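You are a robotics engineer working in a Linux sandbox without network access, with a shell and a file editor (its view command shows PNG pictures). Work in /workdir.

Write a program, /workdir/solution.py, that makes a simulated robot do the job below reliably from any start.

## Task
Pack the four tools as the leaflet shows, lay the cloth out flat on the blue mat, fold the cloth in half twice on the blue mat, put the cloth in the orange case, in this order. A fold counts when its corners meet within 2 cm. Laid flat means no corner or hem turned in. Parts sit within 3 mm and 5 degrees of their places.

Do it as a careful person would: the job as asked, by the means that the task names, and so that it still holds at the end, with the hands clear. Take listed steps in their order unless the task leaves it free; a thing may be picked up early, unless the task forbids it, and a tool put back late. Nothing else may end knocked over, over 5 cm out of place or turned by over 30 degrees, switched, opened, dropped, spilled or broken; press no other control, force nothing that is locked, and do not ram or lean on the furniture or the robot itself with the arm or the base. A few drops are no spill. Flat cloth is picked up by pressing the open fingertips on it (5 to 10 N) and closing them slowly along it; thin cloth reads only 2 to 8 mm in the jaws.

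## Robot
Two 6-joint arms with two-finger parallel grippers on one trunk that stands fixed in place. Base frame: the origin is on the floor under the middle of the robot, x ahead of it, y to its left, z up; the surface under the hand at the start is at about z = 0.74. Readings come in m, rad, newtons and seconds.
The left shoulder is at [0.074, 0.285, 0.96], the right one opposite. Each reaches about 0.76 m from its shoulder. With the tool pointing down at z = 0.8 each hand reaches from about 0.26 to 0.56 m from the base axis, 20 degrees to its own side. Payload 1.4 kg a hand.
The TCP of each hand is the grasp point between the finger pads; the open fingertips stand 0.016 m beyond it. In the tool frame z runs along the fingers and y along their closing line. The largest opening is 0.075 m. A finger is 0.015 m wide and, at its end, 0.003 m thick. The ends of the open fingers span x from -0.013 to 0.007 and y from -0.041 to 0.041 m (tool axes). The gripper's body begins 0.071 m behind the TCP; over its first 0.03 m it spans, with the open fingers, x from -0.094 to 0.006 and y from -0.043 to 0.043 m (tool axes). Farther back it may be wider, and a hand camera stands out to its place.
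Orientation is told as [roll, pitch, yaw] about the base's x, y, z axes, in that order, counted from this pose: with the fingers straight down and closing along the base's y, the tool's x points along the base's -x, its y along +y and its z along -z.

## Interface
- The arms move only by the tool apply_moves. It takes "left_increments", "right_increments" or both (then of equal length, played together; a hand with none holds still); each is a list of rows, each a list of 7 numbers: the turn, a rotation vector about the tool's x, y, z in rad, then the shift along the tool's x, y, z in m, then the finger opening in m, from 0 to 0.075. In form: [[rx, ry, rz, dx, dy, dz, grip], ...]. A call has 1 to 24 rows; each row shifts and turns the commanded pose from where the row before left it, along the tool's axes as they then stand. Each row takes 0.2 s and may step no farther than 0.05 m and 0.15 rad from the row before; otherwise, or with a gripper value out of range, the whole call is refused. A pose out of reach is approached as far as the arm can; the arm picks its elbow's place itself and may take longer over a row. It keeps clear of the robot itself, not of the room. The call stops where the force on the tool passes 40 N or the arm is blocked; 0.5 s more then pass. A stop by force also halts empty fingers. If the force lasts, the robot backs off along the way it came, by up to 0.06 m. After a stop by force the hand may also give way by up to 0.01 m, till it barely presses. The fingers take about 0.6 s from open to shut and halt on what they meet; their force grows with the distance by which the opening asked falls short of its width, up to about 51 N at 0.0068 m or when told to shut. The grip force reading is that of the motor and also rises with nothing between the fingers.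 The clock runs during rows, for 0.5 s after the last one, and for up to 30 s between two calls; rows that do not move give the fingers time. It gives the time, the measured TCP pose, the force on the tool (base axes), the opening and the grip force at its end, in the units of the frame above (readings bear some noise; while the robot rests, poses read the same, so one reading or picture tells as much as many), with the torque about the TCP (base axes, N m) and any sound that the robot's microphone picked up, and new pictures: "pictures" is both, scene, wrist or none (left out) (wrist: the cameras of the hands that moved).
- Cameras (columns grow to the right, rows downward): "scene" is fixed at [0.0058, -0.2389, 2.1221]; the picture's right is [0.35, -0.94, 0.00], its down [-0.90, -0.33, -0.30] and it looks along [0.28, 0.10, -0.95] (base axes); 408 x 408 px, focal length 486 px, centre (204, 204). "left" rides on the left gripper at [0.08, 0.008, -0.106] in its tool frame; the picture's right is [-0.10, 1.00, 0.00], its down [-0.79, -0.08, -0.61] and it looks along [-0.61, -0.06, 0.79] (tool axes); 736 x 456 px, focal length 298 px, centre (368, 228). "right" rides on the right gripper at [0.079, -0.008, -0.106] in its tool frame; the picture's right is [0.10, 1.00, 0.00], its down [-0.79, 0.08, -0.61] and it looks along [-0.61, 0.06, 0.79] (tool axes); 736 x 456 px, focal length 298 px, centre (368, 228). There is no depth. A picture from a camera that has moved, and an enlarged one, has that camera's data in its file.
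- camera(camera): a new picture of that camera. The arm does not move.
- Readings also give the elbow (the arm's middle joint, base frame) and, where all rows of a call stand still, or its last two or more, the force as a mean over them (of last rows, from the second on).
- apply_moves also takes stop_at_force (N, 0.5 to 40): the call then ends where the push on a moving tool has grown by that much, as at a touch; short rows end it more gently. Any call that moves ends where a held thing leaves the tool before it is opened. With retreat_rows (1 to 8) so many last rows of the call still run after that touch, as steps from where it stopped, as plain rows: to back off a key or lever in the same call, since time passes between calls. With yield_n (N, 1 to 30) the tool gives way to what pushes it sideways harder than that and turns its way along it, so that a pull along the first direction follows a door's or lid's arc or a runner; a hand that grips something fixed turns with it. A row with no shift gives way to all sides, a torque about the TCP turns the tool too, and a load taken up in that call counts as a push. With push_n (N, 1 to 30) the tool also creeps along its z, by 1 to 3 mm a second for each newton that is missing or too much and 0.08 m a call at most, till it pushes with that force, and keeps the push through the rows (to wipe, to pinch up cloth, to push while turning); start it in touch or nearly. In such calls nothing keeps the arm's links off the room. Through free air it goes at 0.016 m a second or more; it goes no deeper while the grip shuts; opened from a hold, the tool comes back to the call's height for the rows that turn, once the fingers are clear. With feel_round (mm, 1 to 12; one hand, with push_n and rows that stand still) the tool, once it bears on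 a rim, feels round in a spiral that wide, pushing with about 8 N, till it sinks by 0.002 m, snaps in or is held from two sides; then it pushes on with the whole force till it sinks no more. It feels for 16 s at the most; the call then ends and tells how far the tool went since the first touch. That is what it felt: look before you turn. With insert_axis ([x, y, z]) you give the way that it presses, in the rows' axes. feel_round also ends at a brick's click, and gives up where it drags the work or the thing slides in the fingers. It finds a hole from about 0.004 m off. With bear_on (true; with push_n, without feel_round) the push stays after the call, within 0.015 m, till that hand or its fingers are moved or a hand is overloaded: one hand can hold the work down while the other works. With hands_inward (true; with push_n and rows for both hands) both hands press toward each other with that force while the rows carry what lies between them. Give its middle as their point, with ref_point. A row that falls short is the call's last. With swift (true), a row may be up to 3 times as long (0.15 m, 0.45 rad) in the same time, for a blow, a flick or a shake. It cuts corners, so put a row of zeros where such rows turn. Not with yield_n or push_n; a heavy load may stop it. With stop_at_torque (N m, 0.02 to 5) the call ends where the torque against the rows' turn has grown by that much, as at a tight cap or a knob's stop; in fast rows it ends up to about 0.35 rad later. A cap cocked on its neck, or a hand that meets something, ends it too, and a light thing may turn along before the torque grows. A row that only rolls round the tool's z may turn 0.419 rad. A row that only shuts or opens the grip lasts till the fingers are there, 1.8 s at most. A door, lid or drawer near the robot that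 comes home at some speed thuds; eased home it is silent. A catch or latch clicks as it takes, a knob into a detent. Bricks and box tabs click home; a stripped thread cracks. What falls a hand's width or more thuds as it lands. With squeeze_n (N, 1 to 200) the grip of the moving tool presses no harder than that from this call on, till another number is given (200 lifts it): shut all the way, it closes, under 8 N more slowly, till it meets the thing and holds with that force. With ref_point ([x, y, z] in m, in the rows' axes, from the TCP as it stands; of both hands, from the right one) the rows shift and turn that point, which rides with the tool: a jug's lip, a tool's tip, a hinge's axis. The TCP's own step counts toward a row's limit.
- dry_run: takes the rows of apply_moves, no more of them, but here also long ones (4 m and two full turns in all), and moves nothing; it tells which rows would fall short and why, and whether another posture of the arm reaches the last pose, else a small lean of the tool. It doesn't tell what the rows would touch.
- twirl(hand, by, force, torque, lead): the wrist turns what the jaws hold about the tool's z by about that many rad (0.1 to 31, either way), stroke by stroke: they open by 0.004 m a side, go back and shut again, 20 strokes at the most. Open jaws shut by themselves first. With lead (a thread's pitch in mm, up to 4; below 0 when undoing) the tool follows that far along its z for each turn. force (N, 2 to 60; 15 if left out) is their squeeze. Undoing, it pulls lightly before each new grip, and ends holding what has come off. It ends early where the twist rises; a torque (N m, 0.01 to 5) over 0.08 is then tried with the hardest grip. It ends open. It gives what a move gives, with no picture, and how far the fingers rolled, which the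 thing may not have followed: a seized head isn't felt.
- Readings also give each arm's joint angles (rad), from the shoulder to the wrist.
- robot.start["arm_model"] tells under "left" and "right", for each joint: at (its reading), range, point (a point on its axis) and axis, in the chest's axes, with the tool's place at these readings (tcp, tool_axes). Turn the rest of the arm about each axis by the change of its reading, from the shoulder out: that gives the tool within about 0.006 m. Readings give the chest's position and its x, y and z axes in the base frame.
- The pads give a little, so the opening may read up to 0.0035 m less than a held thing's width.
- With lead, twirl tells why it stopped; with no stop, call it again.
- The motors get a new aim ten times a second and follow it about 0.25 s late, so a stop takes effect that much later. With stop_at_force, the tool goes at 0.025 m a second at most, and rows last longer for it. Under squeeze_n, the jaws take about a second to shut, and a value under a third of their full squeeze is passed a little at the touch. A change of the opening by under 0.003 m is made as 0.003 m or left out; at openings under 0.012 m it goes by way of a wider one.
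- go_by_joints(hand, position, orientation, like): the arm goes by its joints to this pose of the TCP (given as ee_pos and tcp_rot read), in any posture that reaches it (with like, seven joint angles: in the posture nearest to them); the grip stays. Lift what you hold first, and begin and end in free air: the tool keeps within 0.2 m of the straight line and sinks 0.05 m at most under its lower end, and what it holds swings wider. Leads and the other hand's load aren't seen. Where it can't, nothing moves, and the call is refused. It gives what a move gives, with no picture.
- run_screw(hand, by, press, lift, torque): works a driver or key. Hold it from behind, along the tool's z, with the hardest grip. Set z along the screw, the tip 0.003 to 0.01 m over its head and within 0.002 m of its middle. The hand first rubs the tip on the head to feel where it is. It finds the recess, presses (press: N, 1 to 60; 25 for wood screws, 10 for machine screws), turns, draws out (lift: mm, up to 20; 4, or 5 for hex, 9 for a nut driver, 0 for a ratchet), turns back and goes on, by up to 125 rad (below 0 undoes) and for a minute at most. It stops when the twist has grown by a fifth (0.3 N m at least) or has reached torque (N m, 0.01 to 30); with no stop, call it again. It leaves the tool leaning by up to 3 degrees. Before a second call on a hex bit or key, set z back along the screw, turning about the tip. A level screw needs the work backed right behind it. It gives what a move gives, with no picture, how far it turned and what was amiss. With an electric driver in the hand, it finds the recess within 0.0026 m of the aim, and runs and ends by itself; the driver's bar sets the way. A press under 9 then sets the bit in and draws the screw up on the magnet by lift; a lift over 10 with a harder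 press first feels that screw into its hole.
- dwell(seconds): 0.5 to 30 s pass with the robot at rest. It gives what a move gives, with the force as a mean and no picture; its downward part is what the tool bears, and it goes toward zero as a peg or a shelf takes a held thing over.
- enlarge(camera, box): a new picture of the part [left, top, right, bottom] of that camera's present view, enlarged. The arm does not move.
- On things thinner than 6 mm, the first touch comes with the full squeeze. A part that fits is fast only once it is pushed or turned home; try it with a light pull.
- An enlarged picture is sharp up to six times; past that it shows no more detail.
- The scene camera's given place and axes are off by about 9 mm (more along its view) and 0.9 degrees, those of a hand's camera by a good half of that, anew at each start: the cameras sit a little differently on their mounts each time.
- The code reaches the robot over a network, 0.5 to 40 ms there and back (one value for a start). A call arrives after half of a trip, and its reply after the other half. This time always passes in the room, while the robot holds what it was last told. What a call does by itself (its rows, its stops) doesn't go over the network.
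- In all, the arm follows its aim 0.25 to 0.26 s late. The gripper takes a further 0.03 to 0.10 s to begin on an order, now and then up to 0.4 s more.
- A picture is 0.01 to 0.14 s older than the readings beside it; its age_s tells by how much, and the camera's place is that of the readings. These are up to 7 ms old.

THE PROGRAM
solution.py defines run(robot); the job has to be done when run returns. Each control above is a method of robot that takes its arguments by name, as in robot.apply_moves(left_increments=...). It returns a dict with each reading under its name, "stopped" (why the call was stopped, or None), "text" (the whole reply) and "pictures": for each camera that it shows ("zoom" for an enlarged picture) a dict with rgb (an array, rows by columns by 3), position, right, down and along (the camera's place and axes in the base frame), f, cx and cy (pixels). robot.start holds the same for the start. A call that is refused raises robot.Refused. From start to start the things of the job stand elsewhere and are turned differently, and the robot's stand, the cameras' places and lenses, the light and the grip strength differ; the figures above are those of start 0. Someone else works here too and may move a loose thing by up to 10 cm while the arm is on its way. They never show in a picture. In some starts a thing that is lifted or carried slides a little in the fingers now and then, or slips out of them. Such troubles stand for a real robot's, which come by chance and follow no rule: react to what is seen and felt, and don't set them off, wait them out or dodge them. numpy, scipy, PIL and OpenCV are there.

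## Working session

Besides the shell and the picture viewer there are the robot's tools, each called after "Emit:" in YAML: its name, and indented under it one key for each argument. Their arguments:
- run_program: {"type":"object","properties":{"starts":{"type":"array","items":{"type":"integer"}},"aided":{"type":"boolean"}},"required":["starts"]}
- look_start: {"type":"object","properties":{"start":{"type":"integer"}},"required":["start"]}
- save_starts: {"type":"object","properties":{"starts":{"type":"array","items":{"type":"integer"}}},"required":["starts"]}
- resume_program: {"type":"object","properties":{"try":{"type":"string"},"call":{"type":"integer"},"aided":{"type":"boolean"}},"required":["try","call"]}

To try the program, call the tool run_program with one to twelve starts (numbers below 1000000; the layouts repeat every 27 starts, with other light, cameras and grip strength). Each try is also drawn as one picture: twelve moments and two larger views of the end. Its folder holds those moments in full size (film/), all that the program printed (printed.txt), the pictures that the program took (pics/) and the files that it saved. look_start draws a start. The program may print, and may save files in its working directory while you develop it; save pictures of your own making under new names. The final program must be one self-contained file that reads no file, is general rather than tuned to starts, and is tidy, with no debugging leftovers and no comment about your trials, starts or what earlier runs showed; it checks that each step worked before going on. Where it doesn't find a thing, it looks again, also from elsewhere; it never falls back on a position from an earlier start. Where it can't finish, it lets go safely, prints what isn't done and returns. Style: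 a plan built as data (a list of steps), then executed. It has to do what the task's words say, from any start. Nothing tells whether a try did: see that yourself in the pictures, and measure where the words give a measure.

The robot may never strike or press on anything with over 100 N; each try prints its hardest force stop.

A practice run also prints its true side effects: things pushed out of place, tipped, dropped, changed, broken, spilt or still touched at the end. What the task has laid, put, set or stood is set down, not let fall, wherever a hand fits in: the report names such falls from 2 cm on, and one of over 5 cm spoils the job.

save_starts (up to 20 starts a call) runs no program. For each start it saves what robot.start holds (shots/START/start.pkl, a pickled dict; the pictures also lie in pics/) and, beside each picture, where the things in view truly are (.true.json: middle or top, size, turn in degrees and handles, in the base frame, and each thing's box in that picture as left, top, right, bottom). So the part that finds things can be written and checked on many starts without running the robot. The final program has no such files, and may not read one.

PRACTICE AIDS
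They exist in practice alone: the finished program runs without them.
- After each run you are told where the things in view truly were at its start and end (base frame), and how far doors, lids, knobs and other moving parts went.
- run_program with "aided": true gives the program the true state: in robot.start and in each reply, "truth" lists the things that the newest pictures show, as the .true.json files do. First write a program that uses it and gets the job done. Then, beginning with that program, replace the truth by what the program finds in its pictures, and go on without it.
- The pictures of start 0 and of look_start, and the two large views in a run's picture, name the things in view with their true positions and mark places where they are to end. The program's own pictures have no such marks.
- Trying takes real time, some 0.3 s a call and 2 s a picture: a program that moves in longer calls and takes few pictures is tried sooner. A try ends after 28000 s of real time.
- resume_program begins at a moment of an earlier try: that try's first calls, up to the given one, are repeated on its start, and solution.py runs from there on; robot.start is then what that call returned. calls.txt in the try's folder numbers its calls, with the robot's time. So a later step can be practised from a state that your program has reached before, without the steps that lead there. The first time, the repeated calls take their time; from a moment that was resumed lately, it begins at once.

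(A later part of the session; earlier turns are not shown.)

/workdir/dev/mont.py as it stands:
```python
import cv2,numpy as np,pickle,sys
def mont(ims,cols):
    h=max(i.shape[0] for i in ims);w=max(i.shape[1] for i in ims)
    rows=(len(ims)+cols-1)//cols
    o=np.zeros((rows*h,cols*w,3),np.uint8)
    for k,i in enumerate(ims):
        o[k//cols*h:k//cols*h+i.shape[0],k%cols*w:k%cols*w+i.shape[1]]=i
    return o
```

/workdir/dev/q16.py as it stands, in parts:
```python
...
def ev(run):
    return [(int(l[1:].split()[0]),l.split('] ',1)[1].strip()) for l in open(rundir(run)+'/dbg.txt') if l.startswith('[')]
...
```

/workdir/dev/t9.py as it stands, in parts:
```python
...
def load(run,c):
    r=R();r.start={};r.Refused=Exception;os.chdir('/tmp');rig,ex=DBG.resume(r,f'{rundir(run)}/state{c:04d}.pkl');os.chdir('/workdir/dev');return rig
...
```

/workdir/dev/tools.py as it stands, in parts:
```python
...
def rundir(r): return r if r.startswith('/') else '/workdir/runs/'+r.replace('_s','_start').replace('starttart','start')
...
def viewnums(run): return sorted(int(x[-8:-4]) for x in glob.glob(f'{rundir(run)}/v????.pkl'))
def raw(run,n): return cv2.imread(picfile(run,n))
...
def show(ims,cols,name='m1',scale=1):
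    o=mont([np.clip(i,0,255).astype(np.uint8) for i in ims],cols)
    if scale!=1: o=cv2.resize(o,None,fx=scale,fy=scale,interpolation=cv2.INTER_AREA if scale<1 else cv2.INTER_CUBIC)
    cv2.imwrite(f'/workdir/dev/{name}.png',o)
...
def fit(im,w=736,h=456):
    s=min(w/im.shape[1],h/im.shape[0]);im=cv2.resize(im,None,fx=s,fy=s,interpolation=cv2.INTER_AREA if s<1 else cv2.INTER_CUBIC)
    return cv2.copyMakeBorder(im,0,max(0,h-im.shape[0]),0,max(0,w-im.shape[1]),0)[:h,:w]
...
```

```bash
cd /workdir/dev; cat src/80_plan.py; cat src/60_sheet.py; cat e24.py; cat lim.py; cat x0.py
```

```text
# ------------------------------------------------------------------ the plan

# If a step fails, the work goes on from so many steps back; it ends once that step has used up its tries.
Step = collections.namedtuple("Step", "name action back tries")
PLAN = [Step("get to know the mat and the arms", calibrate, 0, 3),
        Step("find the leaflet", find_leaflet, 0, 3),
        Step("find the case", find_case, 0, 3),
        Step("find the tools", find_tools, 0, 3),
        *[Step("pack the " + tool.name, functools.partial(pack_tool, tool=tool), 0, 2) for tool in TOOLS],
        Step("lay the cloth out flat", spread_cloth, 0, 3),
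        Step("fold the cloth once", fold_once, 1, 8),
        Step("fold the cloth again", fold_again, 2, 6),
        Step("put the cloth in the case", stow_cloth, 3, 4),
        Step("check the cloth in the case", check_case, 4, 3),
        Step("check the tools in the case", check_tools, 0, 2)]


def let_go(rig):
    """Set down what the hands hold of the cloth; if they cannot get to the mat, open them where they are."""
    try:
        put_cloth_down(rig)
    except Trouble:
        for hand, arm in rig.arms.items():
            rig.set_grip(hand, max(arm.grip, WIDE), rest=1)


def run(robot):
    rig, index, failures = Rig(robot), 0, collections.Counter()
    rig, index = DBG.begin(rig, robot)  #dbg
    while index < len(PLAN):
        step = PLAN[index]
        try:
            step.action(rig)
            index += 1
        except Exception as trouble:
            DBG.log("TROUBLE", repr(trouble), where(trouble)); DBG.cloth("failed")  #dbg
            print("Could not %s: %s." % (step.name, trouble))
            let_go(rig)
            failures[step.name] += 1
            if failures[step.name] == step.tries:
                print("Not done: %s." % "; ".join(step.name for step in PLAN[index:]))
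                return
            index -= step.back
    print("All done.")
# ------------------------------------------------------- the cloth's outline

CLOTH = 0.308
AHEAD = np.array([1.0, 0.0])


class Corner:
    """A convex point of the cloth's outline; its flaw is below one if it looks like a free corner."""

    def __init__(self, sheet, index):
        self.index, self.point = index, sheet.rim[index]
        self.stretches = [sheet.stretch(index, way) for way in (1, -1)]
        self.lengths = [norm(stretch[-1] - stretch[0]) for stretch in self.stretches]
        self.inward = unit(sum(unit(sheet.walk(index, way, 0.03)[-1] - self.point) for way in (1, -1)))
        fits = [self.fitted([sheet.walk(index, way, reach)[3:] for way in (1, -1)]) for reach in (0.045, 0.08)]
        self.flaw, self.angle, self.apex = min(fits, key=lambda fit: fit[0])

    def fitted(self, arms):
        ways = np.array([unit(arm[len(arm) // 2:].mean(0) - arm[:len(arm) // 2].mean(0)) for arm in arms])
        angle = np.arccos(np.clip(ways[0] @ ways[1], -1, 1))
        gaps = [normal @ (arm.mean(0) - self.point) for normal, arm in zip(left_of(ways), arms)]
        apex = self.point + np.linalg.lstsq(left_of(ways), gaps, rcond=0.1)[0]
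        bluntness = (self.point - apex) @ self.inward
        flaws = (angle - np.pi / 2) / 0.4, max(bluntness - 0.003, 0) / 0.008, max(0.06 - min(self.lengths), 0) / 0.03
        return np.linalg.norm(flaws), angle, apex


class Sheet:
    """The patch of the table that the cloth covers in all of some views.

    Its area is told as a share of the whole cloth's, and its rim runs anticlockwise.
    """

    CELL, RIM_STEP = 0.0015, 0.002
    ORIGIN, CELLS = np.array([0.15, -0.62]), (920, 420)

    def __init__(self, views, level=MAT_Z + 0.002):
        rows, columns = np.indices(self.CELLS)
        grid = at(self.ORIGIN + self.CELL * np.dstack([columns, rows]), level)
        cloth, self.bare = np.zeros(self.CELLS, bool), np.zeros(self.CELLS, bool)
        for view in views:
            pixels = view.pixels(grid)
            inside = ((pixels > 1) & (pixels < view.size - 2)).all(-1)
            pixels = pixels[inside]
            free, yellow = view.free(pixels), is_cloth(view.rgb)
            cloth[inside] |= free & (view.sample(yellow, pixels) > 0.5)
            self.bare[inside] |= free & (view.sample(~yellow & ~is_yellowish(view.rgb), pixels) > 0.5)
        found = patches(grown(grown(cloth & ~self.bare, -1), 1), 0.002 / self.CELL ** 2)
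        if not found:
            raise Trouble("the cloth is not in view")
        self.views, self.mask = views, ndimage.binary_fill_holes(found[0])
        self.area = self.mask.sum() * (self.CELL / CLOTH) ** 2
        inside, outside = (cv2.distanceTransform(m.astype(np.uint8), cv2.DIST_L2, 5) for m in (self.mask, ~self.mask))
        self.depths = (inside - outside) * self.CELL
        self.hidden = self.spots(grown(self.mask, 3) & grown(~cloth & ~self.bare & ~self.mask, -1))
        rim = ndimage.gaussian_filter1d(outline(self.mask)[0][::-1] * self.CELL + self.ORIGIN, 1.2, 0, mode="wrap")
        run = np.r_[0, np.cumsum(norm(np.diff(rim, axis=0)))]
        self.rim = np.array([np.interp(np.arange(0, run[-1], self.RIM_STEP), run, x) for x in rim.T]).T
        self.middle = self.spots(self.mask).mean(0)
        DBG.dump("sheet", dict(rim=self.rim, views=[getattr(v, "n", 0) for v in views], hidden=self.hidden))  #dbg

    def spots(self, mask):
        return self.ORIGIN + self.CELL * np.argwhere(mask)[:, ::-1]

    def depth(self, points):
        """How far points lie inside the rim."""
        cells = (np.asarray(points) - self.ORIGIN) / self.CELL
        return ndimage.map_coordinates(self.depths, [cells[..., 1], cells[..., 0]], order=1, mode="nearest")

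    def walk(self, index, way, length):
        return self.rim[(index + way * np.arange(int(length / self.RIM_STEP))) % len(self.rim)]

    def stretch(self, index, way):
        """The rim from a point on, for as long as it runs straight."""
        points = self.walk(index, way, 1.25 * CLOTH)
        offsets = points - points[0]
        chords = unit(offsets)
        strays = np.abs(np.tril(left_of(chords) @ offsets.T)).max(1)
        bent = np.flatnonzero(strays > 0.008 + 0.03 * norm(offsets))
        if not len(bent):
            return points
        last = np.abs(offsets[:bent[0]] @ left_of(chords[bent[0]])).argmax()
        return points[:max(last, bent[0] - 20, 2) + 1]

    def corners(self):
        back, ahead = (unit(np.roll(self.rim, k, 0) - self.rim) for k in (9, -9))
        turn = np.arctan2((left_of(-back) * ahead).sum(1), (-back * ahead).sum(1))
        peaks = (turn == ndimage.maximum_filter1d(turn, 21, mode="wrap")) & (turn > 0.6)
        return [Corner(self, index) for index in np.flatnonzero(peaks)]

    def footing(self, pose, width, reach):
        """The least shift that puts a hand's open fingertips wholly on the cloth, or as much so as may be."""
        ends = carried(box((-0.007, 0.007), (-width / 2 - 0.0015, width / 2 + 0.0015), (TIP,)), *pose)[:, :2]
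        shifts = box(*[np.arange(-reach, reach + 1e-6, 0.002)] * 2, (0,))[:, :2]
        depth = self.depth(ends + shifts[:, None]).min(1)
        return shifts[(norm(shifts) + 6 * np.maximum(0.006 - depth, 0)).argmin()]

    def frame(self, ahead=AHEAD):
        """The corners of the least rectangle around the rim, anticlockwise from the near right one, facing ahead."""
        points = cv2.boxPoints(cv2.minAreaRect((self.rim * 1000).astype(np.float32))) / 1000.0
        offsets = points - points.mean(0)
        return points[np.argsort(wrap(bearing(offsets) - bearing(ahead)))]

    def quad(self, ahead=AHEAD):
        """The rim's outermost points toward the frame's corners."""
        frame = self.frame(ahead)
        outward = unit(frame - np.roll(frame, 1, 0)) + unit(frame - np.roll(frame, -1, 0))
        return self.rim[(self.rim @ outward.T).argmax(0)]

    def square(self, ahead=AHEAD):
        """Where the lines meet that run along the middle parts of the four sides; curled corners do not shift them."""
        frame, lines = self.frame(ahead), []
        for start, end in zip(frame, np.roll(frame, -1, 0)):
            way = unit(end - start)
            run, depth = (self.rim - start) @ way, (self.rim - start) @ left_of(way)
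            near = (np.abs(run / norm(end - start) - 0.5) < 0.36) & (depth < 0.04)
            run, depth, weights = run[near], depth[near], None
            for _ in range(3):
                slope, offset = np.polyfit(run, depth, 1, w=weights)
                weights = 1 / (1 + np.maximum(depth - slope * run - offset, 0) / 0.002)
            normal = left_of(way + slope * left_of(way))
            lines.append(np.r_[normal, normal @ (start + offset * left_of(way))])
        return np.array([np.linalg.solve(pair[:, :2], pair[:, 2]) for pair in np.stack([np.roll(lines, 1, 0), lines], 1)])

    def side_middle(self, ahead, side):
        """The rim's point halfway along the right, far, left or near side (0 to 3), and the way inward from it."""
        start, end = np.roll(self.square(ahead), -side, 0)[:2]
        middle, inward = (start + end) / 2, left_of(unit(end - start))
        return middle - self.depth([middle + 0.01 * inward])[0] * inward + 0.01 * inward, inward

    def sides(self, ahead=AHEAD):
        """The lengths of the quad's right, far, left and near side, and how far the rim caves in and bulges at each."""
        quad = self.quad(ahead)
        depths = self.depth(np.linspace(quad, np.roll(quad, -1, 0), 21, axis=1)[:, 2:-2])
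        DBG.log("sides", *[np.round(x * 1000).astype(int) for x in (norm(np.roll(quad, -1, 0) - quad), -depths.min(1), depths.max(1))], round(self.area, 3), np.round(self.middle, 3))  #dbg
        return norm(np.roll(quad, -1, 0) - quad), -depths.min(1), depths.max(1)

    def trimmed(self, views, least):
        """The outline that more views leave, which must keep a least share of its area."""
        sheet = Sheet(self.views + views)
        DBG.log("trimmed", round(sheet.area / self.area, 3))  #dbg
        if sheet.area < least * self.area:
            raise Trouble("the cloth has been moved")
        return sheet


def truth_things(rig):
    T=DBG.truth;fence(rig);rig.blocks.pop('unseen');d=rig.mat[:2]-T['blue mat']['top'][:2]
    if 'case leaflet' in T:
        l=T['case leaflet'];rig.blocks[LEAFLET.name]=[Block((*(l['centre'][:2]+d),np.radians(l['yaw']+90)),LEAFLET_HALF,LEAFLET_TOP,radius=0.006,lean=LEAFLET_LEAN)]
    rig.packed={t.name for t in TOOLS};note_case(rig,standing(rig.mat[:2]+[-0.072,-0.335],0))
    for t in TOOLS:
        if t.name in T: rig.blocks['loose '+t.name]=t.blocks(standing(T[t.name]['centre'][:2]+d,np.radians(T[t.name]['yaw']+90*(t.name!='dusting brush'))))
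def _begin(rig,robot):
    if type(robot).__name__!='Mock' and cached(rig,robot): fence(rig);rig.park('left')
    else: calibrate(rig);DBG.dump('calib',dict(arms={h:vars(a) for h,a in rig.arms.items()},rig=dict(mat=rig.mat),truth=DBG.truth,scene=dict(position=DBG.scene['position'])))
    truth_things(rig)
    return rig,8
DBG.begin=_begin
PLAN.pop()
import sys as _sys
class _Time(BaseException): pass
_w0=watch_mat
def watch_mat(rig):
    if DBG.t>LIMIT and _sys._getframe(1).f_code.co_name=='spread_cloth': raise _Time('time')
    return _w0(rig)
LIMIT=470
import glob as _glob
def cached(rig,robot):
    for f in sorted(_glob.glob('/workdir/runs/*/calib*.pkl'))[::-1]+_glob.glob('/workdir/runs/011_start*/state0028.pkl'):
        st=_thaw(_pickle.load(open(f,'rb')))
        if np.allclose(st['scene']['position'],robot.start['pictures']['scene']['position']):
            for h,a in rig.arms.items():
                for k in('model','spread','sightings'): setattr(a,k,st['arms'][h][k])
            rig.mat=st['rig']['mat'];DBG.truth.update({**st['truth'],**DBG.truth});return True
def find_state(robot):
    best=None
    for f in sorted(_glob.glob('/workdir/runs/*/state*.pkl'))[::-1][:600]:
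        st=_pickle.load(open(f,'rb'))
        d=sum(norm(st['arms'][h]['reading'][0]-robot.start[h+'_ee_pos']) for h in SIDE)+abs(st.get('t',robot.start['time_s'])-robot.start['time_s'])*0.002
        if d<0.003 and (best is None or d<best[0]): best=d,f
    print(best[1][-32:]);return DBG.resume(robot,best[1])
def resync(rig):
    for h,a in rig.arms.items():
        p,R=a.reading;r=rig.robot.go_by_joints(hand=h,position=[float(x) for x in p],orientation=[float(x) for x in Rotation.from_matrix(R@DOWN).as_euler('xyz')]);a.command=(p,R);a.read(r)
def blocks(rig):
    _blocks(rig);rig.blocks={k:b if type(b) is list else [b] for k,b in rig.blocks.items()}
def _blocks(rig):
    rig.blocks.pop('case',None);T=DBG.truth;l=T['case leaflet'];rig.blocks['leaflet']=Block([*l['centre'][:2],np.radians(l['yaw']+90)],(0.0965,0.21),1.005,lean=0.4)
    c=np.array(T['service case']['centre'][:2])
    for k,(d,h) in enumerate((((0,.104),(.143,.002)),((0,-.104),(.143,.002)),((-.141,0),(.002,.106)),((.104,0),(.039,.106)))): rig.blocks['case%d'%k]=Block([*(c+d),0],h,0.776)
    rig.blocks['packed']=Block([c[0]+0.102,c[1],0],(0.026,0.095),0.85)
    rig.blocks['tray']=Block([rig.mat[0]+0.02,rig.mat[1]+0.585,0],(0.085,0.065),0.77)
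    rig.blocks.pop('tools',None)
    for n,r,t in(('screen spray',0.018,0.847),('module puller',0.03,0.805),('dusting brush',0.021,0.83),('pocket torch',0.014,0.825)):
        if n in T: rig.blocks[n]=Block([*T[n]['centre'][:2],0],(0,0),t,radius=r)
VIEWS=[[0.41, 0.04, 0.9, 0.27, 0.5, -0.08],[0.35, 0.15, 0.9, 1.16, 0.52, 0.67],[0.36, 0.34, 0.89, -0.09, -0.21, 0.6],[0.3, 0.19, 0.95, 1.44, -0.1, 0.42],[0.5, 0.26, 0.95, 0.73, 0.24, 0.95],[0.39, 0.3, 0.9, 1.43, 0.63, -0.62]]
def park0(rig,h): rig.park(h)
def calibrate0(rig,robot,hands=('right','left')):
    rig.mat=m=find_mat([View(robot.start['pictures'][c]) for c in('scene','left','right')])
    if DBG.truth: rig.mat=m=np.r_[DBG.truth['blue mat']['top'][:2],0]
    for h in SIDE: rig.look(h)
    park0(rig,'left')
    for h in hands:
        s=SIDE[h]
        for c in VIEWS:
            rig.travel({h:([c[0]+0.5*(m[0]-0.41),m[1]*0.8+s*c[1],c[2]],aim(-s*c[3],c[4],0,-s*c[5]),None)},rest=1)
            rig.look(h)
        if h!=hands[-1]: park0(rig,h)
    DBG.dump('calib',dict(arms={h:vars(a) for h,a in rig.arms.items()},rig=dict(mat=rig.mat),truth=DBG.truth,scene=dict(position=DBG.scene['position'])))
```

```bash
cd /workdir/dev; cat q37.py; cat q39.py; for r in 057 058; do python q37.py $r; done; python q39.py 058 | tail -30
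```

```text
from q16 import *
def variants(r):
    E=ev(r)
    for i,(n,l) in enumerate(E):
        if not l.startswith('cloth flat'): continue
        F=cornersof(l);far=F[:,0]>F[:,0].mean();left=F[:,1]>F[:,1].mean();idx=lambda f,s:int(np.flatnonzero((far==f)&(left==s))[0])
        order=[idx(True,False),idx(False,False),idx(False,True),idx(True,True)]
        face='AB'[int(sum(F[i,0]*F[(i+1)%4,1]-F[i,1]*F[(i+1)%4,0] for i in range(4))>0)]
        o=f'{r[:3]} {r[-3:]} {face} z{(F[order,2]-743).astype(int)}\n  1:';fold=1;v=''
        for _,x in E[i+1:]:
            if x.startswith(('cloth failed','cloth flat')): o+=' FAILED';break
            if x.startswith('variant'): v=x.split()[1]
            if x.startswith(('cloth laid','cloth once','cloth twice','cloth stowed')):
                C=cornersof(x)[order];tag=v if 'laid' in x else x[6:10]
                if fold==1:
                    o+=f' {tag} '+'/'.join('%d,%d'%(-(C[a]-C[b])[:2]@SLANT,(C[a]-C[b])[:2]@left_of(SLANT)) for a,b in((0,1),(3,2)))
                    if 'once' in x: fold=2;o+='\n  2:'
                else:
                    w=SPINEWARD if 'stow' not in x else np.array([0,-1.]);d=C-C.mean(0)
                    o+=f' {tag} '+','.join('%d'%t for t in -d[:,:2]@w)+('|'+','.join('%d'%t for t in d[:,:2]@left_of(w)) if 'laid' not in x else '')+'(%d)'%max(norm((a-b)[:2]) for a in C for b in C)
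                    if 'stow' in x: break
        print(o)
if __name__=='__main__':
  for k in sys.argv[1:]:
    for r in runs(int(k)): variants(r)
from q16 import *
def skew(r):
    E=ev(r)
    for i,(n,l) in enumerate(E):
        if not l.startswith('cloth flat'): continue
        F=cornersof(l);far=F[:,0]>F[:,0].mean();left=F[:,1]>F[:,1].mean();idx=lambda f,s:int(np.flatnonzero((far==f)&(left==s))[0])
        try: order=[idx(True,False),idx(False,False),idx(False,True),idx(True,True)]
        except: continue
        o={};fold=1
        for m,x in E[i+1:]:
            if x.startswith(('cloth failed','cloth flat')): break
            if x.startswith('cloth once'): fold=2
            if fold<2: continue
            if x.startswith('toe left'): o['toe']=x[9:]
            if x.startswith('shut'): o['shut']=re.sub(r"[' ]|\.0(?!\d)|right|left",'',x[5:])
            if x.startswith('beneath'): o['b']=x[8:];o['n']=m
            if x.startswith('cloth twice'):
                C=cornersof(x)[order];d=(C-C.mean(0))[:,:2]@left_of(SPINEWARD)
                print(r[:3],r[-3:],'S%+3d I%+3d'%((d[0]+d[1]-d[2]-d[3])/2,(d[1]+d[2]-d[0]-d[3])/2),re.sub(' +',' ',' '.join(map(str,o.values()))));break
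for k in sys.argv[1:]:
    for r in runs(int(k)): skew(r)
058 110 A z[4 0 0 2]
  1: R -1,3/-2,3 O 0,2/-2,1 F 1,3/-1,1 R2 0,3/0,0 once 1,3/-1,1
  2: R 2,-8,3,2(33) O 0,-6,3,3(32) F 0,-6,1,3(34) R2 1,-8,2,4(36) twic 1,-8,2,3|5,17,-8,-15(35) stow 5,-3,-2,1|4,13,-7,-11(25)
058 111 B z[0 1 3 0]
  1: R -3,5/-2,4 O -2,6/-2,5 F 0,4/-2,3 R2 -1,6/-2,3 once 0,5/-2,3
  2: R 0,-5,4,1(17) O 0,-4,3,1(19) F 0,-4,2,1(18) R2 0,-4,1,3(13) twic 0,-4,2,2|-6,5,6,-5(13) stow 2,-4,-1,3|-3,6,1,-4(12)
058 114 A z[0 0 9 0]
  1: R -10,-3/-3,-4 O -14,-3/0,-3 F -8,-1/-4,-1 R2 -9,0/-4,0 once -9,0/-4,0
  2: R 0,-4,4,0(11) O 0,-4,4,0(10) F 0,-1,2,0(6) R2 0,0,2,-1(4) twic 0,0,1,-1|1,0,0,-2(4) stow 0,0,0,-1|1,0,0,-1(2)
058 117 B z[ 2  0  0 14]
  1: R -7,-4/0,2 O -9,-6/-1,1 F -9,-6/3,1 R2 -8,-5/2,0 once -6,-5/2,0
  2: R 0,-9,4,5(20) O 1,-9,3,4(16) F 1,-6,1,3(15) R2 1,-6,1,2(12) twic 2,-6,1,2|-6,0,6,0(13) stow 0,-1,0,2|-5,1,4,0(10)
058 120 A z[ 0  7 13  3]
  1: R 0,2/1,6 O -1,2/5,3 F 0,5/4,5 R2 0,6/4,5 once 0,5/4,5
  2: R -7,-6,5,8(33) O -8,-3,6,6(27) F 0,-6,2,4(28) R2 0,-6,2,3(37) twic 0,-6,2,3|2,19,-5,-16(37) stow 0,-2,-1,3|1,13,-4,-11(25)
058 121 B z[8 0 0 0]
  1: R -7,-3/30,15 O -7,-4/38,12 F -4,-5/39,13 R2 -7,-5/40,10 once -7,-5/40,10
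  2: FAILED
058 125 B z[ 0 11  0  0]
  1: R 3,-3/-3,0 O 2,-1/-6,3 F 2,-6/-2,0 R2 4,-6/0,-2 once 3,-7/0,-2
  2: R 0,-9,4,5(21) O -1,-9,5,4(24) F 0,-7,3,4(25) R2 1,-11,5,4(26) twic 1,-11,4,5|-15,5,8,1(25) stow 2,-3,0,1|-15,8,5,2(23)
058 129 A z[ 6  0 13  6]
  1: R -3,-2/0,0 O -2,0/1,5 F 0,0/1,6 R2 -1,1/0,6 once -1,1/0,6
  2: R 2,-6,1,2(9) O 3,-9,2,3(14) F 1,-5,1,1(8) R2 2,-6,1,3(10) twic 2,-6,1,3|-1,0,5,-3(10) stow 2,-4,-2,3|0,1,2,-2(8)
058 130 B z[12 12  2 10]
  1: R -1,-3/-1,1 O -5,-3/0,0 F -1,-2/-1,1 R2 -2,-3/-1,0 once -2,-3/0,0
  2: R -2,-8,5,5(15) O -3,-7,6,5(14) F -2,-7,5,3(13) R2 -3,-6,6,3(14) twic -3,-6,6,3|-2,0,5,-3(14) stow -3,-2,0,4|1,5,-2,-3(11)
058 110 S+23 I +9 [ 3. 0.8 -6.9 3.6 -2.2] [-125. 18. -1.] {:(0.0027,[-1,-0,-1]),:(0.0055,[-2,3,-2])} 0.43 [0.0017, 0.0025] 221
058 111 S -1 I+11 [ 2.2 0.8 0.9 0. -1. ] [-124. 21. -1.] {:(0.0088,[-1,0,-1]),:(0.0017,[-3,2,-1])} 0.43 [0.0017, 0.0023] 235
058 114 S +2 I +0 [ 1.4 -0.8 -5.1 0. 0.1] [-123. 18. -0.] {:(0.0041,[-0,0,-1]),:(0.0072,[-3,1,-0])} 0.02 [0.0019, 0.0038] 263
058 117 S -7 I +5 [ 3.4 -1.7 -3.5 0. -1.4] [-126. 19. -1.] {:(0.0075,[0,0,0]),:(0.0071,[5,-2,-1])} 0.24 [0.0017, 0.0024] 221
058 120 S+21 I+13 [ 3. 0.6 -3.8 0. -1.4] [-124. 20. -0.] {:(0.0048,[-1,0,-1]),:(0.0078,[-2,1,-1])} 0.28 [0.0019, 0.0022] 228
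058 125 S -9 I+14 [ 3.4 -0.1 -4.3 0. 0.6] [-118. 17. -0.] {:(0.0035,[2,2,0]),:(0.0084,[-3,1,1])} 0.02 [0.0081, 0.0035] 161
058 129 S -1 I +4 [ 3.4 0.8 -8.1 3.2 -0.6] [-123. 21. -0.] {:(0.003,[0,-0,-0]),:(0.0032,[-3,0,-1])} 0.23 [0.0025, 0.0027] 302
058 130 S -2 I +5 [ 1.8 1.1 -1.4 0. -1.4] [-124. 19. -1.] {:(0.0024,[-0,-0,-1]),:(0.0018,[-3,3,-1])} 0.0 [0.0018, 0.0024] 307
```

```bash
cd /workdir/dev; cat q38.py; sed -n 1,80p tools.py; ls ../runs/058_start110/ | head -30; grep -n "cloth\|toe\|shut\|beneath" ../runs/058_start110/dbg.txt | tail -32 | cut -c1-200
```

```text
from q16 import *
from tools import *
ims=[]
for r in [f'{int(sys.argv[1]):03d}_start{s}' for s in sys.argv[2:]]:
    E=ev(r);C=checkpoints(r)
    for tag in ('cloth once','cloth twice'):
        n=next((int(n) for n,l in E if l.startswith(tag)),None)
        if n is None: continue
        c=min(C,key=lambda c:abs(c-n-0.5))
        V=sheetviews(r,c);S=Sheet(V);h=0.2 if tag!='cloth twice' else 0.125
        ims.append(merged(V,c=S.middle,half=h,res=h/190,label=f'{r[-3:]} {tag[-5:]}')[:380,:380])
show(ims,4)
import glob,pickle,json,os,re,sys
from sol import *
from mont import mont
np.set_printoptions(precision=3,suppress=True,linewidth=160)
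def rundir(r): return r if r.startswith('/') else '/workdir/runs/'+r.replace('_s','_start').replace('starttart','start')
def picfile(run,n):
    ns=viewnums(run);f=sorted(glob.glob(f'{rundir(run)}/pics/*.png'),key=lambda x:int(os.path.basename(x).split('_')[0]));return f[len(f)-len(ns)+ns.index(n)]
def viewnums(run): return sorted(int(x[-8:-4]) for x in glob.glob(f'{rundir(run)}/v????.pkl'))
def raw(run,n): return cv2.imread(picfile(run,n))
def getview(run,n):
    d=pickle.load(open(f'{rundir(run)}/v{n:04d}.pkl','rb'));f=picfile(run,n);j=json.load(open(f[:-4]+'.json'));j['rgb']=cv2.imread(f)[:,:,::-1]
    v=View(j,d['gain']);v.p,v.R=d['p'],d['R'];v.d=d;v.n=n
    return v
def show(ims,cols,name='m1',scale=1):
    o=mont([np.clip(i,0,255).astype(np.uint8) for i in ims],cols)
    if scale!=1: o=cv2.resize(o,None,fx=scale,fy=scale,interpolation=cv2.INTER_AREA if scale<1 else cv2.INTER_CUBIC)
    cv2.imwrite(f'/workdir/dev/{name}.png',o)
def ortho(v,x0,x1,y0,y1,z,res):
    X,Y=np.meshgrid(np.arange(x1,x0,-res),np.arange(y1,y0,-res),indexing='ij')
    return v.sample(v.rgb,v.pixels(at(np.dstack([X,Y]),z)))[...,::-1].copy()
def fit(im,w=736,h=456):
    s=min(w/im.shape[1],h/im.shape[0]);im=cv2.resize(im,None,fx=s,fy=s,interpolation=cv2.INTER_AREA if s<1 else cv2.INTER_CUBIC)
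    return cv2.copyMakeBorder(im,0,max(0,h-im.shape[0]),0,max(0,w-im.shape[1]),0)[:h,:w]
def checkpoints(run): return sorted(int(x[-8:-4]) for x in glob.glob(f'{rundir(run)}/state????.pkl'))
def topview(run,n,c=None,half=0.26,res=0.0013,z=0.745):
    v=getview(run,n);t=v.d['truth'].get('cloth');c=v.d['mat'] if c is None else c
    im=np.ascontiguousarray(ortho(v,c[0]-half,c[0]+half,c[1]-half,c[1]+half,z,res))
    if t:
        for k,p in enumerate(t['own_corners']): u=(int((c[1]+half-p[1])/res),int((c[0]+half-p[0])/res));cv2.circle(im,u,2,(0,0,255),-1);cv2.putText(im,str(k),u,0,0.5,(0,0,255),1)
    cv2.putText(im,f'{run[-7:]} {n}',(2,14),0,0.5,(255,255,255),1);return im
def log(run,pat='.',skip='register|travel|viewp|settle',w=190):
    for l in open(rundir(run)+'/dbg.txt').read().splitlines():
        if re.search(pat,l) and not re.search(skip,l):
            l=re.sub(r'\[(\d+) \d+s \d+r\]',r'\1',l).replace(', ',' ').replace("'",'').replace('stopped in row','').replace('; the commanded pose is now the measured one','');l=re.sub(r' +',' ',l);l=re.sub(r'(?<!\d)0\.','.',l);print(l[:w])
DBG.dump=lambda *a:None
DBG.log=lambda *a:None
def fullview(run,n):
    v=getview(run,n);d=v.d;h=d['hand'];sol=[]
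    for k,((p,R),o) in d['poses'].items():
        sol+=[s@R.T+p for s in finger_solids(o)+HAND_BODY+HAND_CAMERA*(k!=h)]
    v.blocked=grown(v.shadow(sol+[PLATFORM]),v.f/45);return v
def drawsheet(run,S,n,c=None,half=0.26,res=0.0019,corners=True):
    c=S.middle if c is None else c;im=topview(run,n,c,half,res)
    px=lambda p:np.round(np.c_[(c[1]+half-np.atleast_2d(p)[:,1])/res,(c[0]+half-np.atleast_2d(p)[:,0])/res]).astype(np.int32)
    cv2.polylines(im,[px(S.rim)],True,(0,0,0),1)
    for u in px(S.hidden) if len(S.hidden) else []: cv2.circle(im,tuple(u),1,(255,0,255))
    for k in S.corners() if corners else []:
        u=px(k.point)[0];good=k.flaw<1;cv2.circle(im,tuple(u),4,(0,255,0) if good else (255,255,255),1)
        if k.flaw<2: cv2.putText(im,f'{k.flaw:.1f}',tuple(u+[4,12]),0,0.4,(255,255,255),1)
        if good:
            for s in k.stretches: cv2.line(im,tuple(u),tuple(px(s[-1])[0]),(0,255,0),1)
    return im
def sheets(run): return sorted(int(x[-8:-4]) for x in glob.glob(f'{rundir(run)}/sheet????.pkl'))
def sheetpic(run,n,half=0.26,res=0.0019,k=-1):
    d=pickle.load(open(f'{rundir(run)}/sheet{n:04d}.pkl','rb'));V=[fullview(run,i) for i in d['views']]
    return drawsheet(run,Sheet(V),d['views'][k],half=half,res=res)
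def finalsheets(run):
    S=sheets(run);C=checkpoints(run);return [S[0] if len(S)<2 or S[1]-S[0]>6 else S[1]]+[max(s for s in S if s<c) for c in C]
def seqpics(run,n=8,half=0.26,res=0.0024):
    ims=[]
    for s in finalsheets(run)[:n]:
        try: ims.append(sheetpic(run,s,half,res))
        except Exception as e: print(run,s,e)
    return ims+[ims[0]*0]*(n-len(ims))
def brief(run):
    o=[]
    for l in open(rundir(run)+'/dbg.txt'):
        if not l.startswith('['): continue
        n=l[1:].split()[0];l=l.split('] ',1)[-1].strip()
        if l.startswith('PINCH'): o.append('P'+''.join(m[0]+('+' if float(m[1])>0.0006 else '-') for m in re.findall(r"'(l|r)\w+': \(([\d.]+)",l)))
        elif l.startswith('hem'): o.append(l[4:])
        elif l.startswith('span'): o.append(l[:9])
        elif l.startswith('TROUB'): o.append(l[8:].split('[')[0])
        elif l.startswith('checkp'): o.append(f'|{n}|')
        elif l.startswith('!!'): o.append('!'+('slip' if 'left the tool' in l else 'arm' if 'other arm' in l else 'far' if 'out of reach' in l else l[3:60]))
    print(run[-7:],' '.join(o))
def brief(run):
    o=[]
    for l in open(rundir(run)+'/dbg.txt'):
        if not l.startswith('['): continue
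calls.txt
dbg.txt
film
film.png
pics
printed.txt
sheet0004.pkl
sheet0006.pkl
sheet0010.pkl
sheet0020.pkl
sheet0022.pkl
sheet0035.pkl
sheet0037.pkl
sheet0054.pkl
sheet0056.pkl
sheet0060.pkl
sheet0076.pkl
sheet0080.pkl
sheet0096.pkl
sheet0107.pkl
sheet0122.pkl
sheet0133.pkl
sheet0144.pkl
sheet0155.pkl
sheet0166.pkl
sheet0170.pkl
sheet0190.pkl
sheet0192.pkl
sheet0238.pkl
sheet0247.pkl
241:[178 330s 791r] cloth laid [[255, 69, 743], [507, -119, 743], [509, -120, 744], [255, 66, 743]] 0.47 0.77
243:[179 335s 808r] cloth hung [[233, 30, 792], [484, -148, 789], [466, -176, 780], [230, 16, 788]] 0.11 0.942
244:[180 340s 823r] cloth laid [[258, 72, 743], [506, -115, 743], [510, -116, 743], [259, 70, 743]] 0.47 0.772
246:[181 345s 840r] cloth hung [[254, 64, 791], [503, -119, 786], [481, -151, 777], [251, 49, 787]] 0.11 0.941
247:[182 349s 856r] cloth laid [[257, 73, 743], [504, -117, 743], [507, -119, 743], [257, 72, 743]] 0.48 0.772
248:[184 353s 865r] cloth released [[257, 73, 743], [504, -117, 743], [508, -118, 743], [257, 71, 743]] 0.51 0.756
258:[192 364s 879r] cloth once [[257, 73, 743], [504, -117, 743], [508, -118, 743], [257, 71, 743]] 0.51 0.756
266:[197 371s 890r] toe right [-4.2 -0.3 -0.8  0.   2.3] [53. -5.  0.]
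268:[199 373s 897r] toe right [-3.8 -0.2  0.7  6.4  2.3] [53. -7.  0.]
270:[201 374s 902r] toe right [-2.2  0.1  1.9  0.   2.4] [53. -7.  0.]
272:[203 375s 907r] toe right [ 2.2 -0.5  1.9  6.4  2.5] [52. -7.  0.]
273:[203 375s 907r] cloth bared [[257, 73, 743], [504, -117, 743], [507, -118, 743], [259, 70, 743]] 0.51 0.754
275:[205 377s 914r] toe right [ 2.2  1.5 -3.3  5.6 -0.7] [52. 30.  0.]
279:[210 382s 930r] toe left [ 2.2 -4.2 -7.8 12.8 -2.5] [-125.   18.   -1.]
282:[212 384s 940r] toe left [ 0.6 -1.1 -7.7  0.  -2.6] [-125.   18.   -1.]
285:[214 387s 950r] toe left [ 0.2 -1.  -7.   0.  -2.4] [-125.   18.   -1.]
288:[216 390s 959r] toe left [ 0.2  0.7 -7.2  0.  -2.5] [-125.   18.   -1.]
291:[218 392s 969r] toe left [ 3.   0.8 -6.9  3.6 -2.2] [-125.   18.   -1.]
292:[219 393s 976r] shut {'right': (0.0027, [-1.0, -0.0, -1.0]), 'left': (0.0055, [-2.0, 3.0, -2.0])}
293:[221 396s 985r] beneath 0.43 [0.0017, 0.0025]
294:[221 396s 985r] cloth pinched [[266, 60, 743], [495, -98, 743], [498, -91, 744], [269, 62, 744]] 0.44 0.782
296:[223 400s 1002r] cloth hung [[246, 99, 783], [246, 113, 779], [268, 111, 783], [238, 109, 787]] 0.09 0.94
297:[224 405s 1018r] cloth laid [[247, 76, 743], [262, 86, 743], [279, 85, 743], [252, 80, 745]] 0.25 0.774
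299:[225 410s 1034r] cloth hung [[235, 109, 780], [237, 126, 777], [260, 123, 780], [222, 122, 787]] 0.09 0.938
300:[226 414s 1048r] cloth laid [[243, 80, 743], [263, 90, 743], [274, 89, 743], [248, 83, 744]] 0.27 0.773
302:[227 420s 1067r] cloth hung [[210, 137, 777], [219, 154, 775], [238, 152, 778], [210, 152, 784]] 0.09 0.936
303:[228 424s 1083r] cloth laid [[243, 78, 743], [263, 88, 743], [276, 89, 743], [250, 80, 744]] 0.27 0.773
305:[229 429s 1101r] cloth hung [[230, 105, 782], [239, 121, 780], [259, 120, 784], [233, 121, 787]] 0.09 0.939
306:[230 433s 1118r] cloth laid [[243, 79, 743], [262, 89, 743], [278, 88, 743], [250, 82, 744]] 0.26 0.772
313:[238 444s 1137r] cloth twice [[244, 79, 743], [262, 89, 743], [278, 88, 743], [250, 82, 744]] 0.27 0.77
329:[252 465s 1167r] cloth taken [[243, 79, 743], [261, 89, 743], [277, 88, 743], [250, 84, 744]] 0.24 0.791
330:[256 478s 1216r] cloth stowed [[247, -205, 745], [263, -201, 745], [272, -210, 745], [251, -209, 747]] 0.27 0.768
```

```bash
cd /workdir/dev; python - <<'E'
from tools import *
from q16 import *
ims=[]
for s in (110,120):
    r=f'058_start{s}';ns=viewnums(r);E=ev(r)
    last=[int(n) for n,l in E if l.startswith('toe left')][-1];pin=[int(n) for n,l in E if l.startswith('beneath')][-1]
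    print(s,last,pin,[ (n,pickle.load(open(f'{rundir(r)}/v{n:04d}.pkl','rb'))['hand']) for n in ns if last-2<=n<=pin+3])
    for n in ns:
        if last-1<=n<=pin+1:
            ims.append(fit(raw(r,n),490,304))
show(ims,3)
E
```

```text
110 218 221 [(216, 'left'), (218, 'left'), (221, 'right'), (222, 'left')]
120 225 228 [(223, 'left'), (225, 'left'), (228, 'right'), (229, 'left')]
```

View /workdir/dev/m1.png

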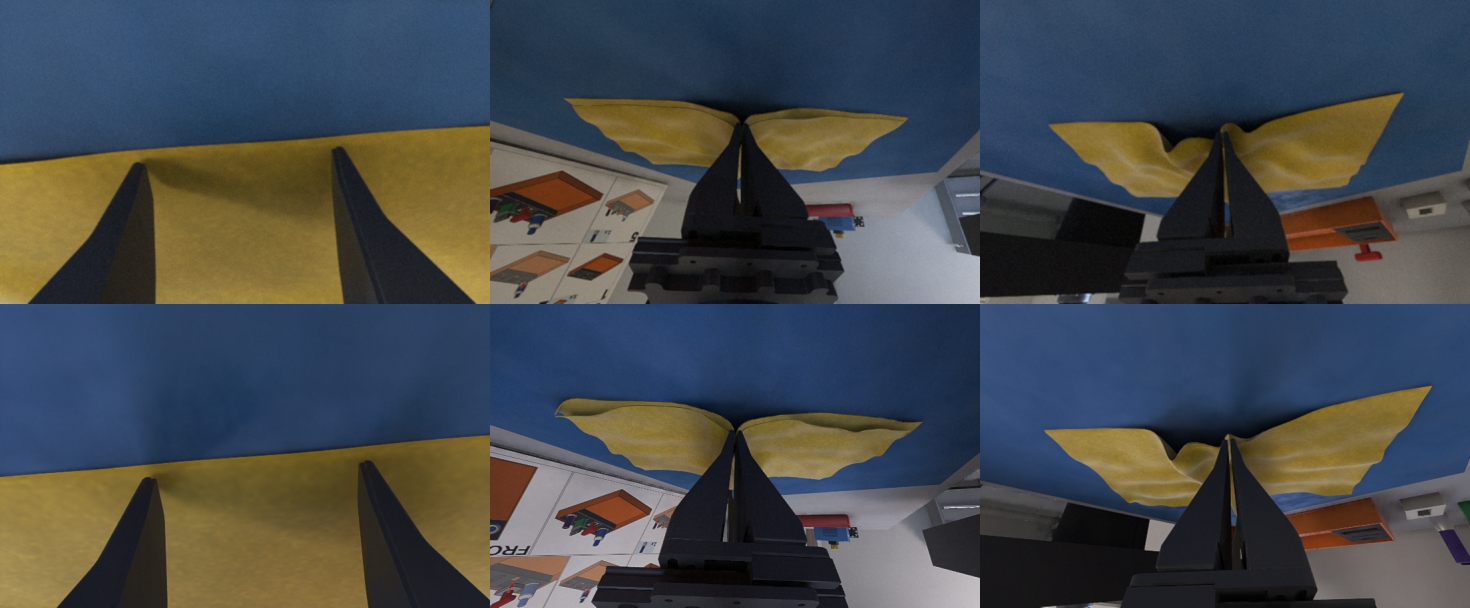

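```bash
cd /workdir/dev; python q39.py 046 047 048 049 050 051 052 053 054 055 056 057 2>&1 | cut -c1-150; grep -n "left_of(SLANT), inward\|Stance(rig" src_0*/75_fold.py | cut -c1-190
```

```text
048 110 S +6 I +2 {:(0.0055,[-2,2,-1])} 0.26 0.0019 190
048 111 S -7 I +0 {:(0.0048,[-1,-1,-1])} 0.49 0.0022 140
048 114 S-26 I -6 {:(0.0026,[0,1,0])} 0.22 0.0024 140
048 117 S+41 I+37 {:(0.0065,[2,0,-1])} 0.77 0.002 223
048 120 S+24 I-118 {:(0.0081,[-2,0,-1])} 0.8 0.0022 186
048 121 S +4 I+12 {:(0.0045,[-1,2,-1])} 0.29 0.0017 209
048 125 S+10 I +9 {:(0.0046,[1,-1,1])} 0.18 0.003 140
048 129 S +1 I +3 {:(0.007,[-1,1,-0])} 0.04 0.0022 220
048 130 S+67 I-158 {:(0.0096,[-4,3,-1])} 0.82 0.0093 245
049 201 S -4 I+12 {:(0.0066,[-5,3,-1])} 0.04 0.002 456
049 202 S+23 I+30 {:(0.0043,[-3,2,0])} 0.0 0.0014 521
049 205 S+17 I +4 {:(0.0032,[2,-0,0])} 0.11 0.0023 420
049 208 S+15 I +5 {:(0.0036,[1,0,0])} 0.28 0.0024 449
049 210 S-14 I +3 {:(0.0101,[0,1,0])} 0.38 0.0029 337
049 211 S -2 I+12 {:(0.0069,[-1,1,-1])} 0.13 0.0021 409
056 110 S +2 I +2 [ 5.4 1. 7.1 0. -1.1] [-123. 20. -1.] {:(0.0032,[-4,3,-1])} 0.38 [0.0027, 0.0036] 231
056 111 S +0 I+12 [ 2.6 0.3 -3.8 0. -0.5] [-125. 22. -0.] {:(0.0032,[-1,0,-2]),:(0.0017,[1,-1,-1])} 0.27 [0.0017, 0.0029] 279
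056 114 S-17 I +0 [ 3.8 -0.3 -3.2 0. 0.2] [-122. 19. -0.] {:(0.0083,[-1,2,-1]),:(0.0078,[-0,0,0])} 0.15 [0.002, 0.0024] 153
056 117 S-18 I -3 [ 3. -1.2 -2.9 0. -1.5] [-125. 17. -0.] {:(0.0041,[-0,0,1]),:(0.0017,[4,-0,-1])} 0.0 [0.0017, 0.002] 234
056 123 S -6 I +4 [ 2.6 -2.2 -3.6 11.2 -1. ] [-125. 21. -1.] {:(0.0083,[-1,0,-1]),:(0.0017,[-1,1,-1])} 0.0 [0.0017, 0.0026] 168
056 127 S +1 I+20 [ 2.2 -2.4 0.8 0. -0.1] [-123. 21. -1.] {:(0.0046,[-0,0,-0]),:(0.0066,[-1,2,0])} 0.0 [0.0018, 0.0018] 179
056 129 S +0 I +1 [ 3. 0.6 -14. 0. -0.5] [-124. 22. -0.] {:(0.0027,[-1,1,-1]),:(0.0075,[-3,2,-0])} 0.02 [0.0018, 0.0025] 229
056 130 S +7 I -1 [ 2.2 -2.1 -2.2 0. -1. ] [-124. 18. -1.] {:(0.0072,[-2,1,-0]),:(0.0063,[-3,2,-1])} 0.0 [0.0015, 0.0027] 239
src_055/75_fold.py:114:    edge, crease = (Stance(rig, hand, spot + 0.0025 * left_of(SLANT), inward) for hand, (spot, inward) in middles.items())
src_057/75_fold.py:114:    edge, crease = (Stance(rig, hand, spot + 0.0025 * left_of(SLANT), inward) for hand, (spot, inward) in middles.items())
```

```bash
cd /workdir/dev; cat src/05_dbg.py | cut -c1-220; cat e30.py | cut -c1-220; sed -n 1,12p q16.py | cut -c1-200
```

```text
np.set_printoptions(legacy='1.25',suppress=True,linewidth=200)
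import pickle as _pickle, time as _time, json as _json
def _freeze(o):
    if isinstance(o,dict): return {k:_freeze(v) for k,v in o.items()}
    if type(o) in(list,tuple): return type(o)(_freeze(v) for v in o)
    if globals().get(type(o).__name__) is type(o) and hasattr(o,'__dict__'): return {'__cls__':type(o).__name__,**_freeze(vars(o))}
    return o
def _thaw(o):
    if isinstance(o,dict):
        d={k:_thaw(v) for k,v in o.items()}
        if '__cls__' in d:
            c=globals()[d.pop('__cls__')];x=c.__new__(c);vars(x).update(d);return x
        return d
    if type(o) in(list,tuple): return type(o)(_thaw(v) for v in o)
    return o
class _Proxy:
    def __init__(s,r): s._r=r; s.start=r.start; s.Refused=r.Refused
    def __getattr__(s,n):
        f=getattr(s._r,n)
        def g(**k):
            t=_time.time(); r=f(**k); DBG.n+=1; DBG.real+=_time.time()-t
            if r.get('truth'):
                for x in r['truth']: DBG.truth[x['name']]=x
            if 'time_s' in r: DBG.t=r['time_s']
            odd=[f'{a}: {r[a]}' for a in r if 'out of reach' in a or 'sound' in a or 'heard' in a]
            if r.get('stopped'): odd.append('STOP '+r['stopped'])
            if odd and n!='dry_run': DBG.log('!!',*odd)
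            return r
        return g
class _Dbg:
    f=None;n=0;t=0;real=0;truth={};k=0;t0=_time.time()
    def start(s,rig):
        s.rig=rig; s.raw=rig.robot; s.scene=getattr(s,'scene',None) or rig.robot.start['pictures']['scene']; rig.robot=_Proxy(rig.robot); s.f=open('dbg.txt','w')
        for x in rig.robot.start.get('truth') or []: s.truth[x['name']]=x
    def log(s,*a):
        print(f'[{s.n} {s.t:.0f}s {_time.time()-s.t0:.0f}r]',*a,file=s.f,flush=True)
    def view(s,hand,v,pic):
        a=s.rig.arms.get(hand)
        d=dict(hand=hand,n=s.n,p=v.p,R=v.R,f=v.f,centre=v.centre,gain=v.gain,mat=s.rig.mat,truth=dict(s.truth))
        if a: d.update(pose=a.pose,lens=a.lens(),opening=a.opening,q=a.q,model=a.model,poses={h:(b.pose,b.opening) for h,b in s.rig.arms.items()})
        _pickle.dump(d,open(f'v{s.n:04d}.pkl','wb')); v.n=s.n
    def off(s,name,pose):
        t=s.truth.get(name)
        if not t or 'blue mat' not in s.truth: return ''
        p,R=pose;c=np.array([0.037,0,0.018]) if name=='service case' else np.array([0,0,t['size'][2]/2]);m=s.rig.mat;q=p+R@c
        q=place((0,0,-m[2]),q-[m[0],m[1],0])+[*s.truth['blue mat']['top'][:2],0];yaw=np.degrees(bearing(R[:,0])-m[2])-t['yaw']-90*(name!='dusting brush')
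        return f"off {np.round((q-t['centre'])*1000,1)} {wrap(yaw,180)*(name[-5:] not in 'spray torch'):.1f}"
    def shape(s,v,shape,pose):
        g=np.indices(v.size//2).reshape(2,-1).T*2.0;m=(shape.beyond(v,g,pose)<0).reshape(v.size//2).T;im=np.clip(v.rgb*1.5,0,255)[::2,::2].copy();im[m&~grown(m,-1)]=255;im[v.blocked[::2,::2]]*=0.5
        s.image(shape.name[-4:],im)
    def rel(s,name):
        t=s.truth.get(name);c=s.truth.get('service case')
        return f"true {np.round((np.array(t['centre'])-c['centre']+[0.037,0,0.014-t['size'][2]/2])*1000).astype(int)} yaw {t['yaw']} tilt {t['tilt']}" if t and c else ''
    def cloth(s,tag):
        c=s.truth.get('cloth')
        if c: s.log('cloth',tag,(np.array(c['own_corners'])*1000).round().astype(int).tolist(),c['lies_open'],c['top_z'])
    def image(s,name,im):
        cv2.imwrite(f'd{s.n:04d}_{name}.jpg',np.clip(im,0,255).astype(np.uint8)[...,::-1] if im.ndim==3 else np.clip(im,0,255).astype(np.uint8),[cv2.IMWRITE_JPEG_QUALITY,90])
    def begin(s,rig,robot): return rig,0
    def dump(s,name,obj): _pickle.dump(_freeze(obj),open(f'{name}{s.n:04d}.pkl','wb'))
    def checkpoint(s,**extra):
        s.rig.robot.dwell(seconds=0.5)
        st=dict(arms={h:vars(a) for h,a in s.rig.arms.items()},rig={k:v for k,v in vars(s.rig).items() if k not in('robot','arms','reply','sheet')},n=s.n,t=s.t,extra=extra,truth=s.truth,scene=dict(position=s.scene['posit
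        _pickle.dump(_freeze(st),open(f'state{s.n:04d}.pkl','wb')); s.log('checkpoint',s.n,*extra)
    def resume(s,robot,path):
        st=_thaw(_pickle.load(open(path,'rb')));rig=Rig.__new__(Rig);vars(rig).update(st['rig']);rig.robot=robot;rig.jammed=False;rig.arms={}
        for h,d in st['arms'].items(): rig.arms[h]=Arm.__new__(Arm);rig.arms[h].adrift=False;vars(rig.arms[h]).update(d)
        rig.blocks={k:b if type(b) is list else [b] for k,b in rig.blocks.items()};rig.sheet=None;rig.bumped=False;vars(rig).setdefault('poses',{});rig.packed=set(vars(rig).get('packed',[]));[vars(a).setdefault('load',No
        s.truth=st['truth'];s.n=st['n'];s.scene=st['scene'];s.start(rig)
        return rig,st['extra']
DBG=_Dbg()

def _guard(f):
    def run(robot):
        try: f(robot)
        except BaseException as e:
            import traceback;DBG.log(traceback.format_exc());print('EXC',repr(e)[:100],[x.lineno for x in traceback.extract_tb(e.__traceback__)])
    return run
def where(e):
    import traceback;return [f'{x.name}:{x.lineno}' for x in traceback.extract_tb(e.__traceback__)][1:]
def run(robot):
    rig,extra=find_state(robot);resync(rig)
    truth_things(rig) if 0 else None
    rig.sheet=watch_mat(rig);DBG.cloth("flat0");DBG.cloth("once")
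    try: fold_again(rig)
    except Trouble as t: DBG.log("TROUBLE",t,where(t));print(t);DBG.cloth("failed")
from q9 import *
def ev(run):
    return [(int(l[1:].split()[0]),l.split('] ',1)[1].strip()) for l in open(rundir(run)+'/dbg.txt') if l.startswith('[')]
SL=SLANT
if __name__=='__main__':
  for r in runs(int(sys.argv[1])):
    E=ev(r)
    for i,(n,l) in enumerate(E):
        if l!='FLAT': continue
        j=next((k for k in range(i,len(E)) if E[k][1].startswith(('cloth once','cloth failed'))),None)
        if j is None: continue
        C=cornersof(E[i+1][1]);pin=[x for _,x in E[i:j] if x.startswith('PINCH')]
```

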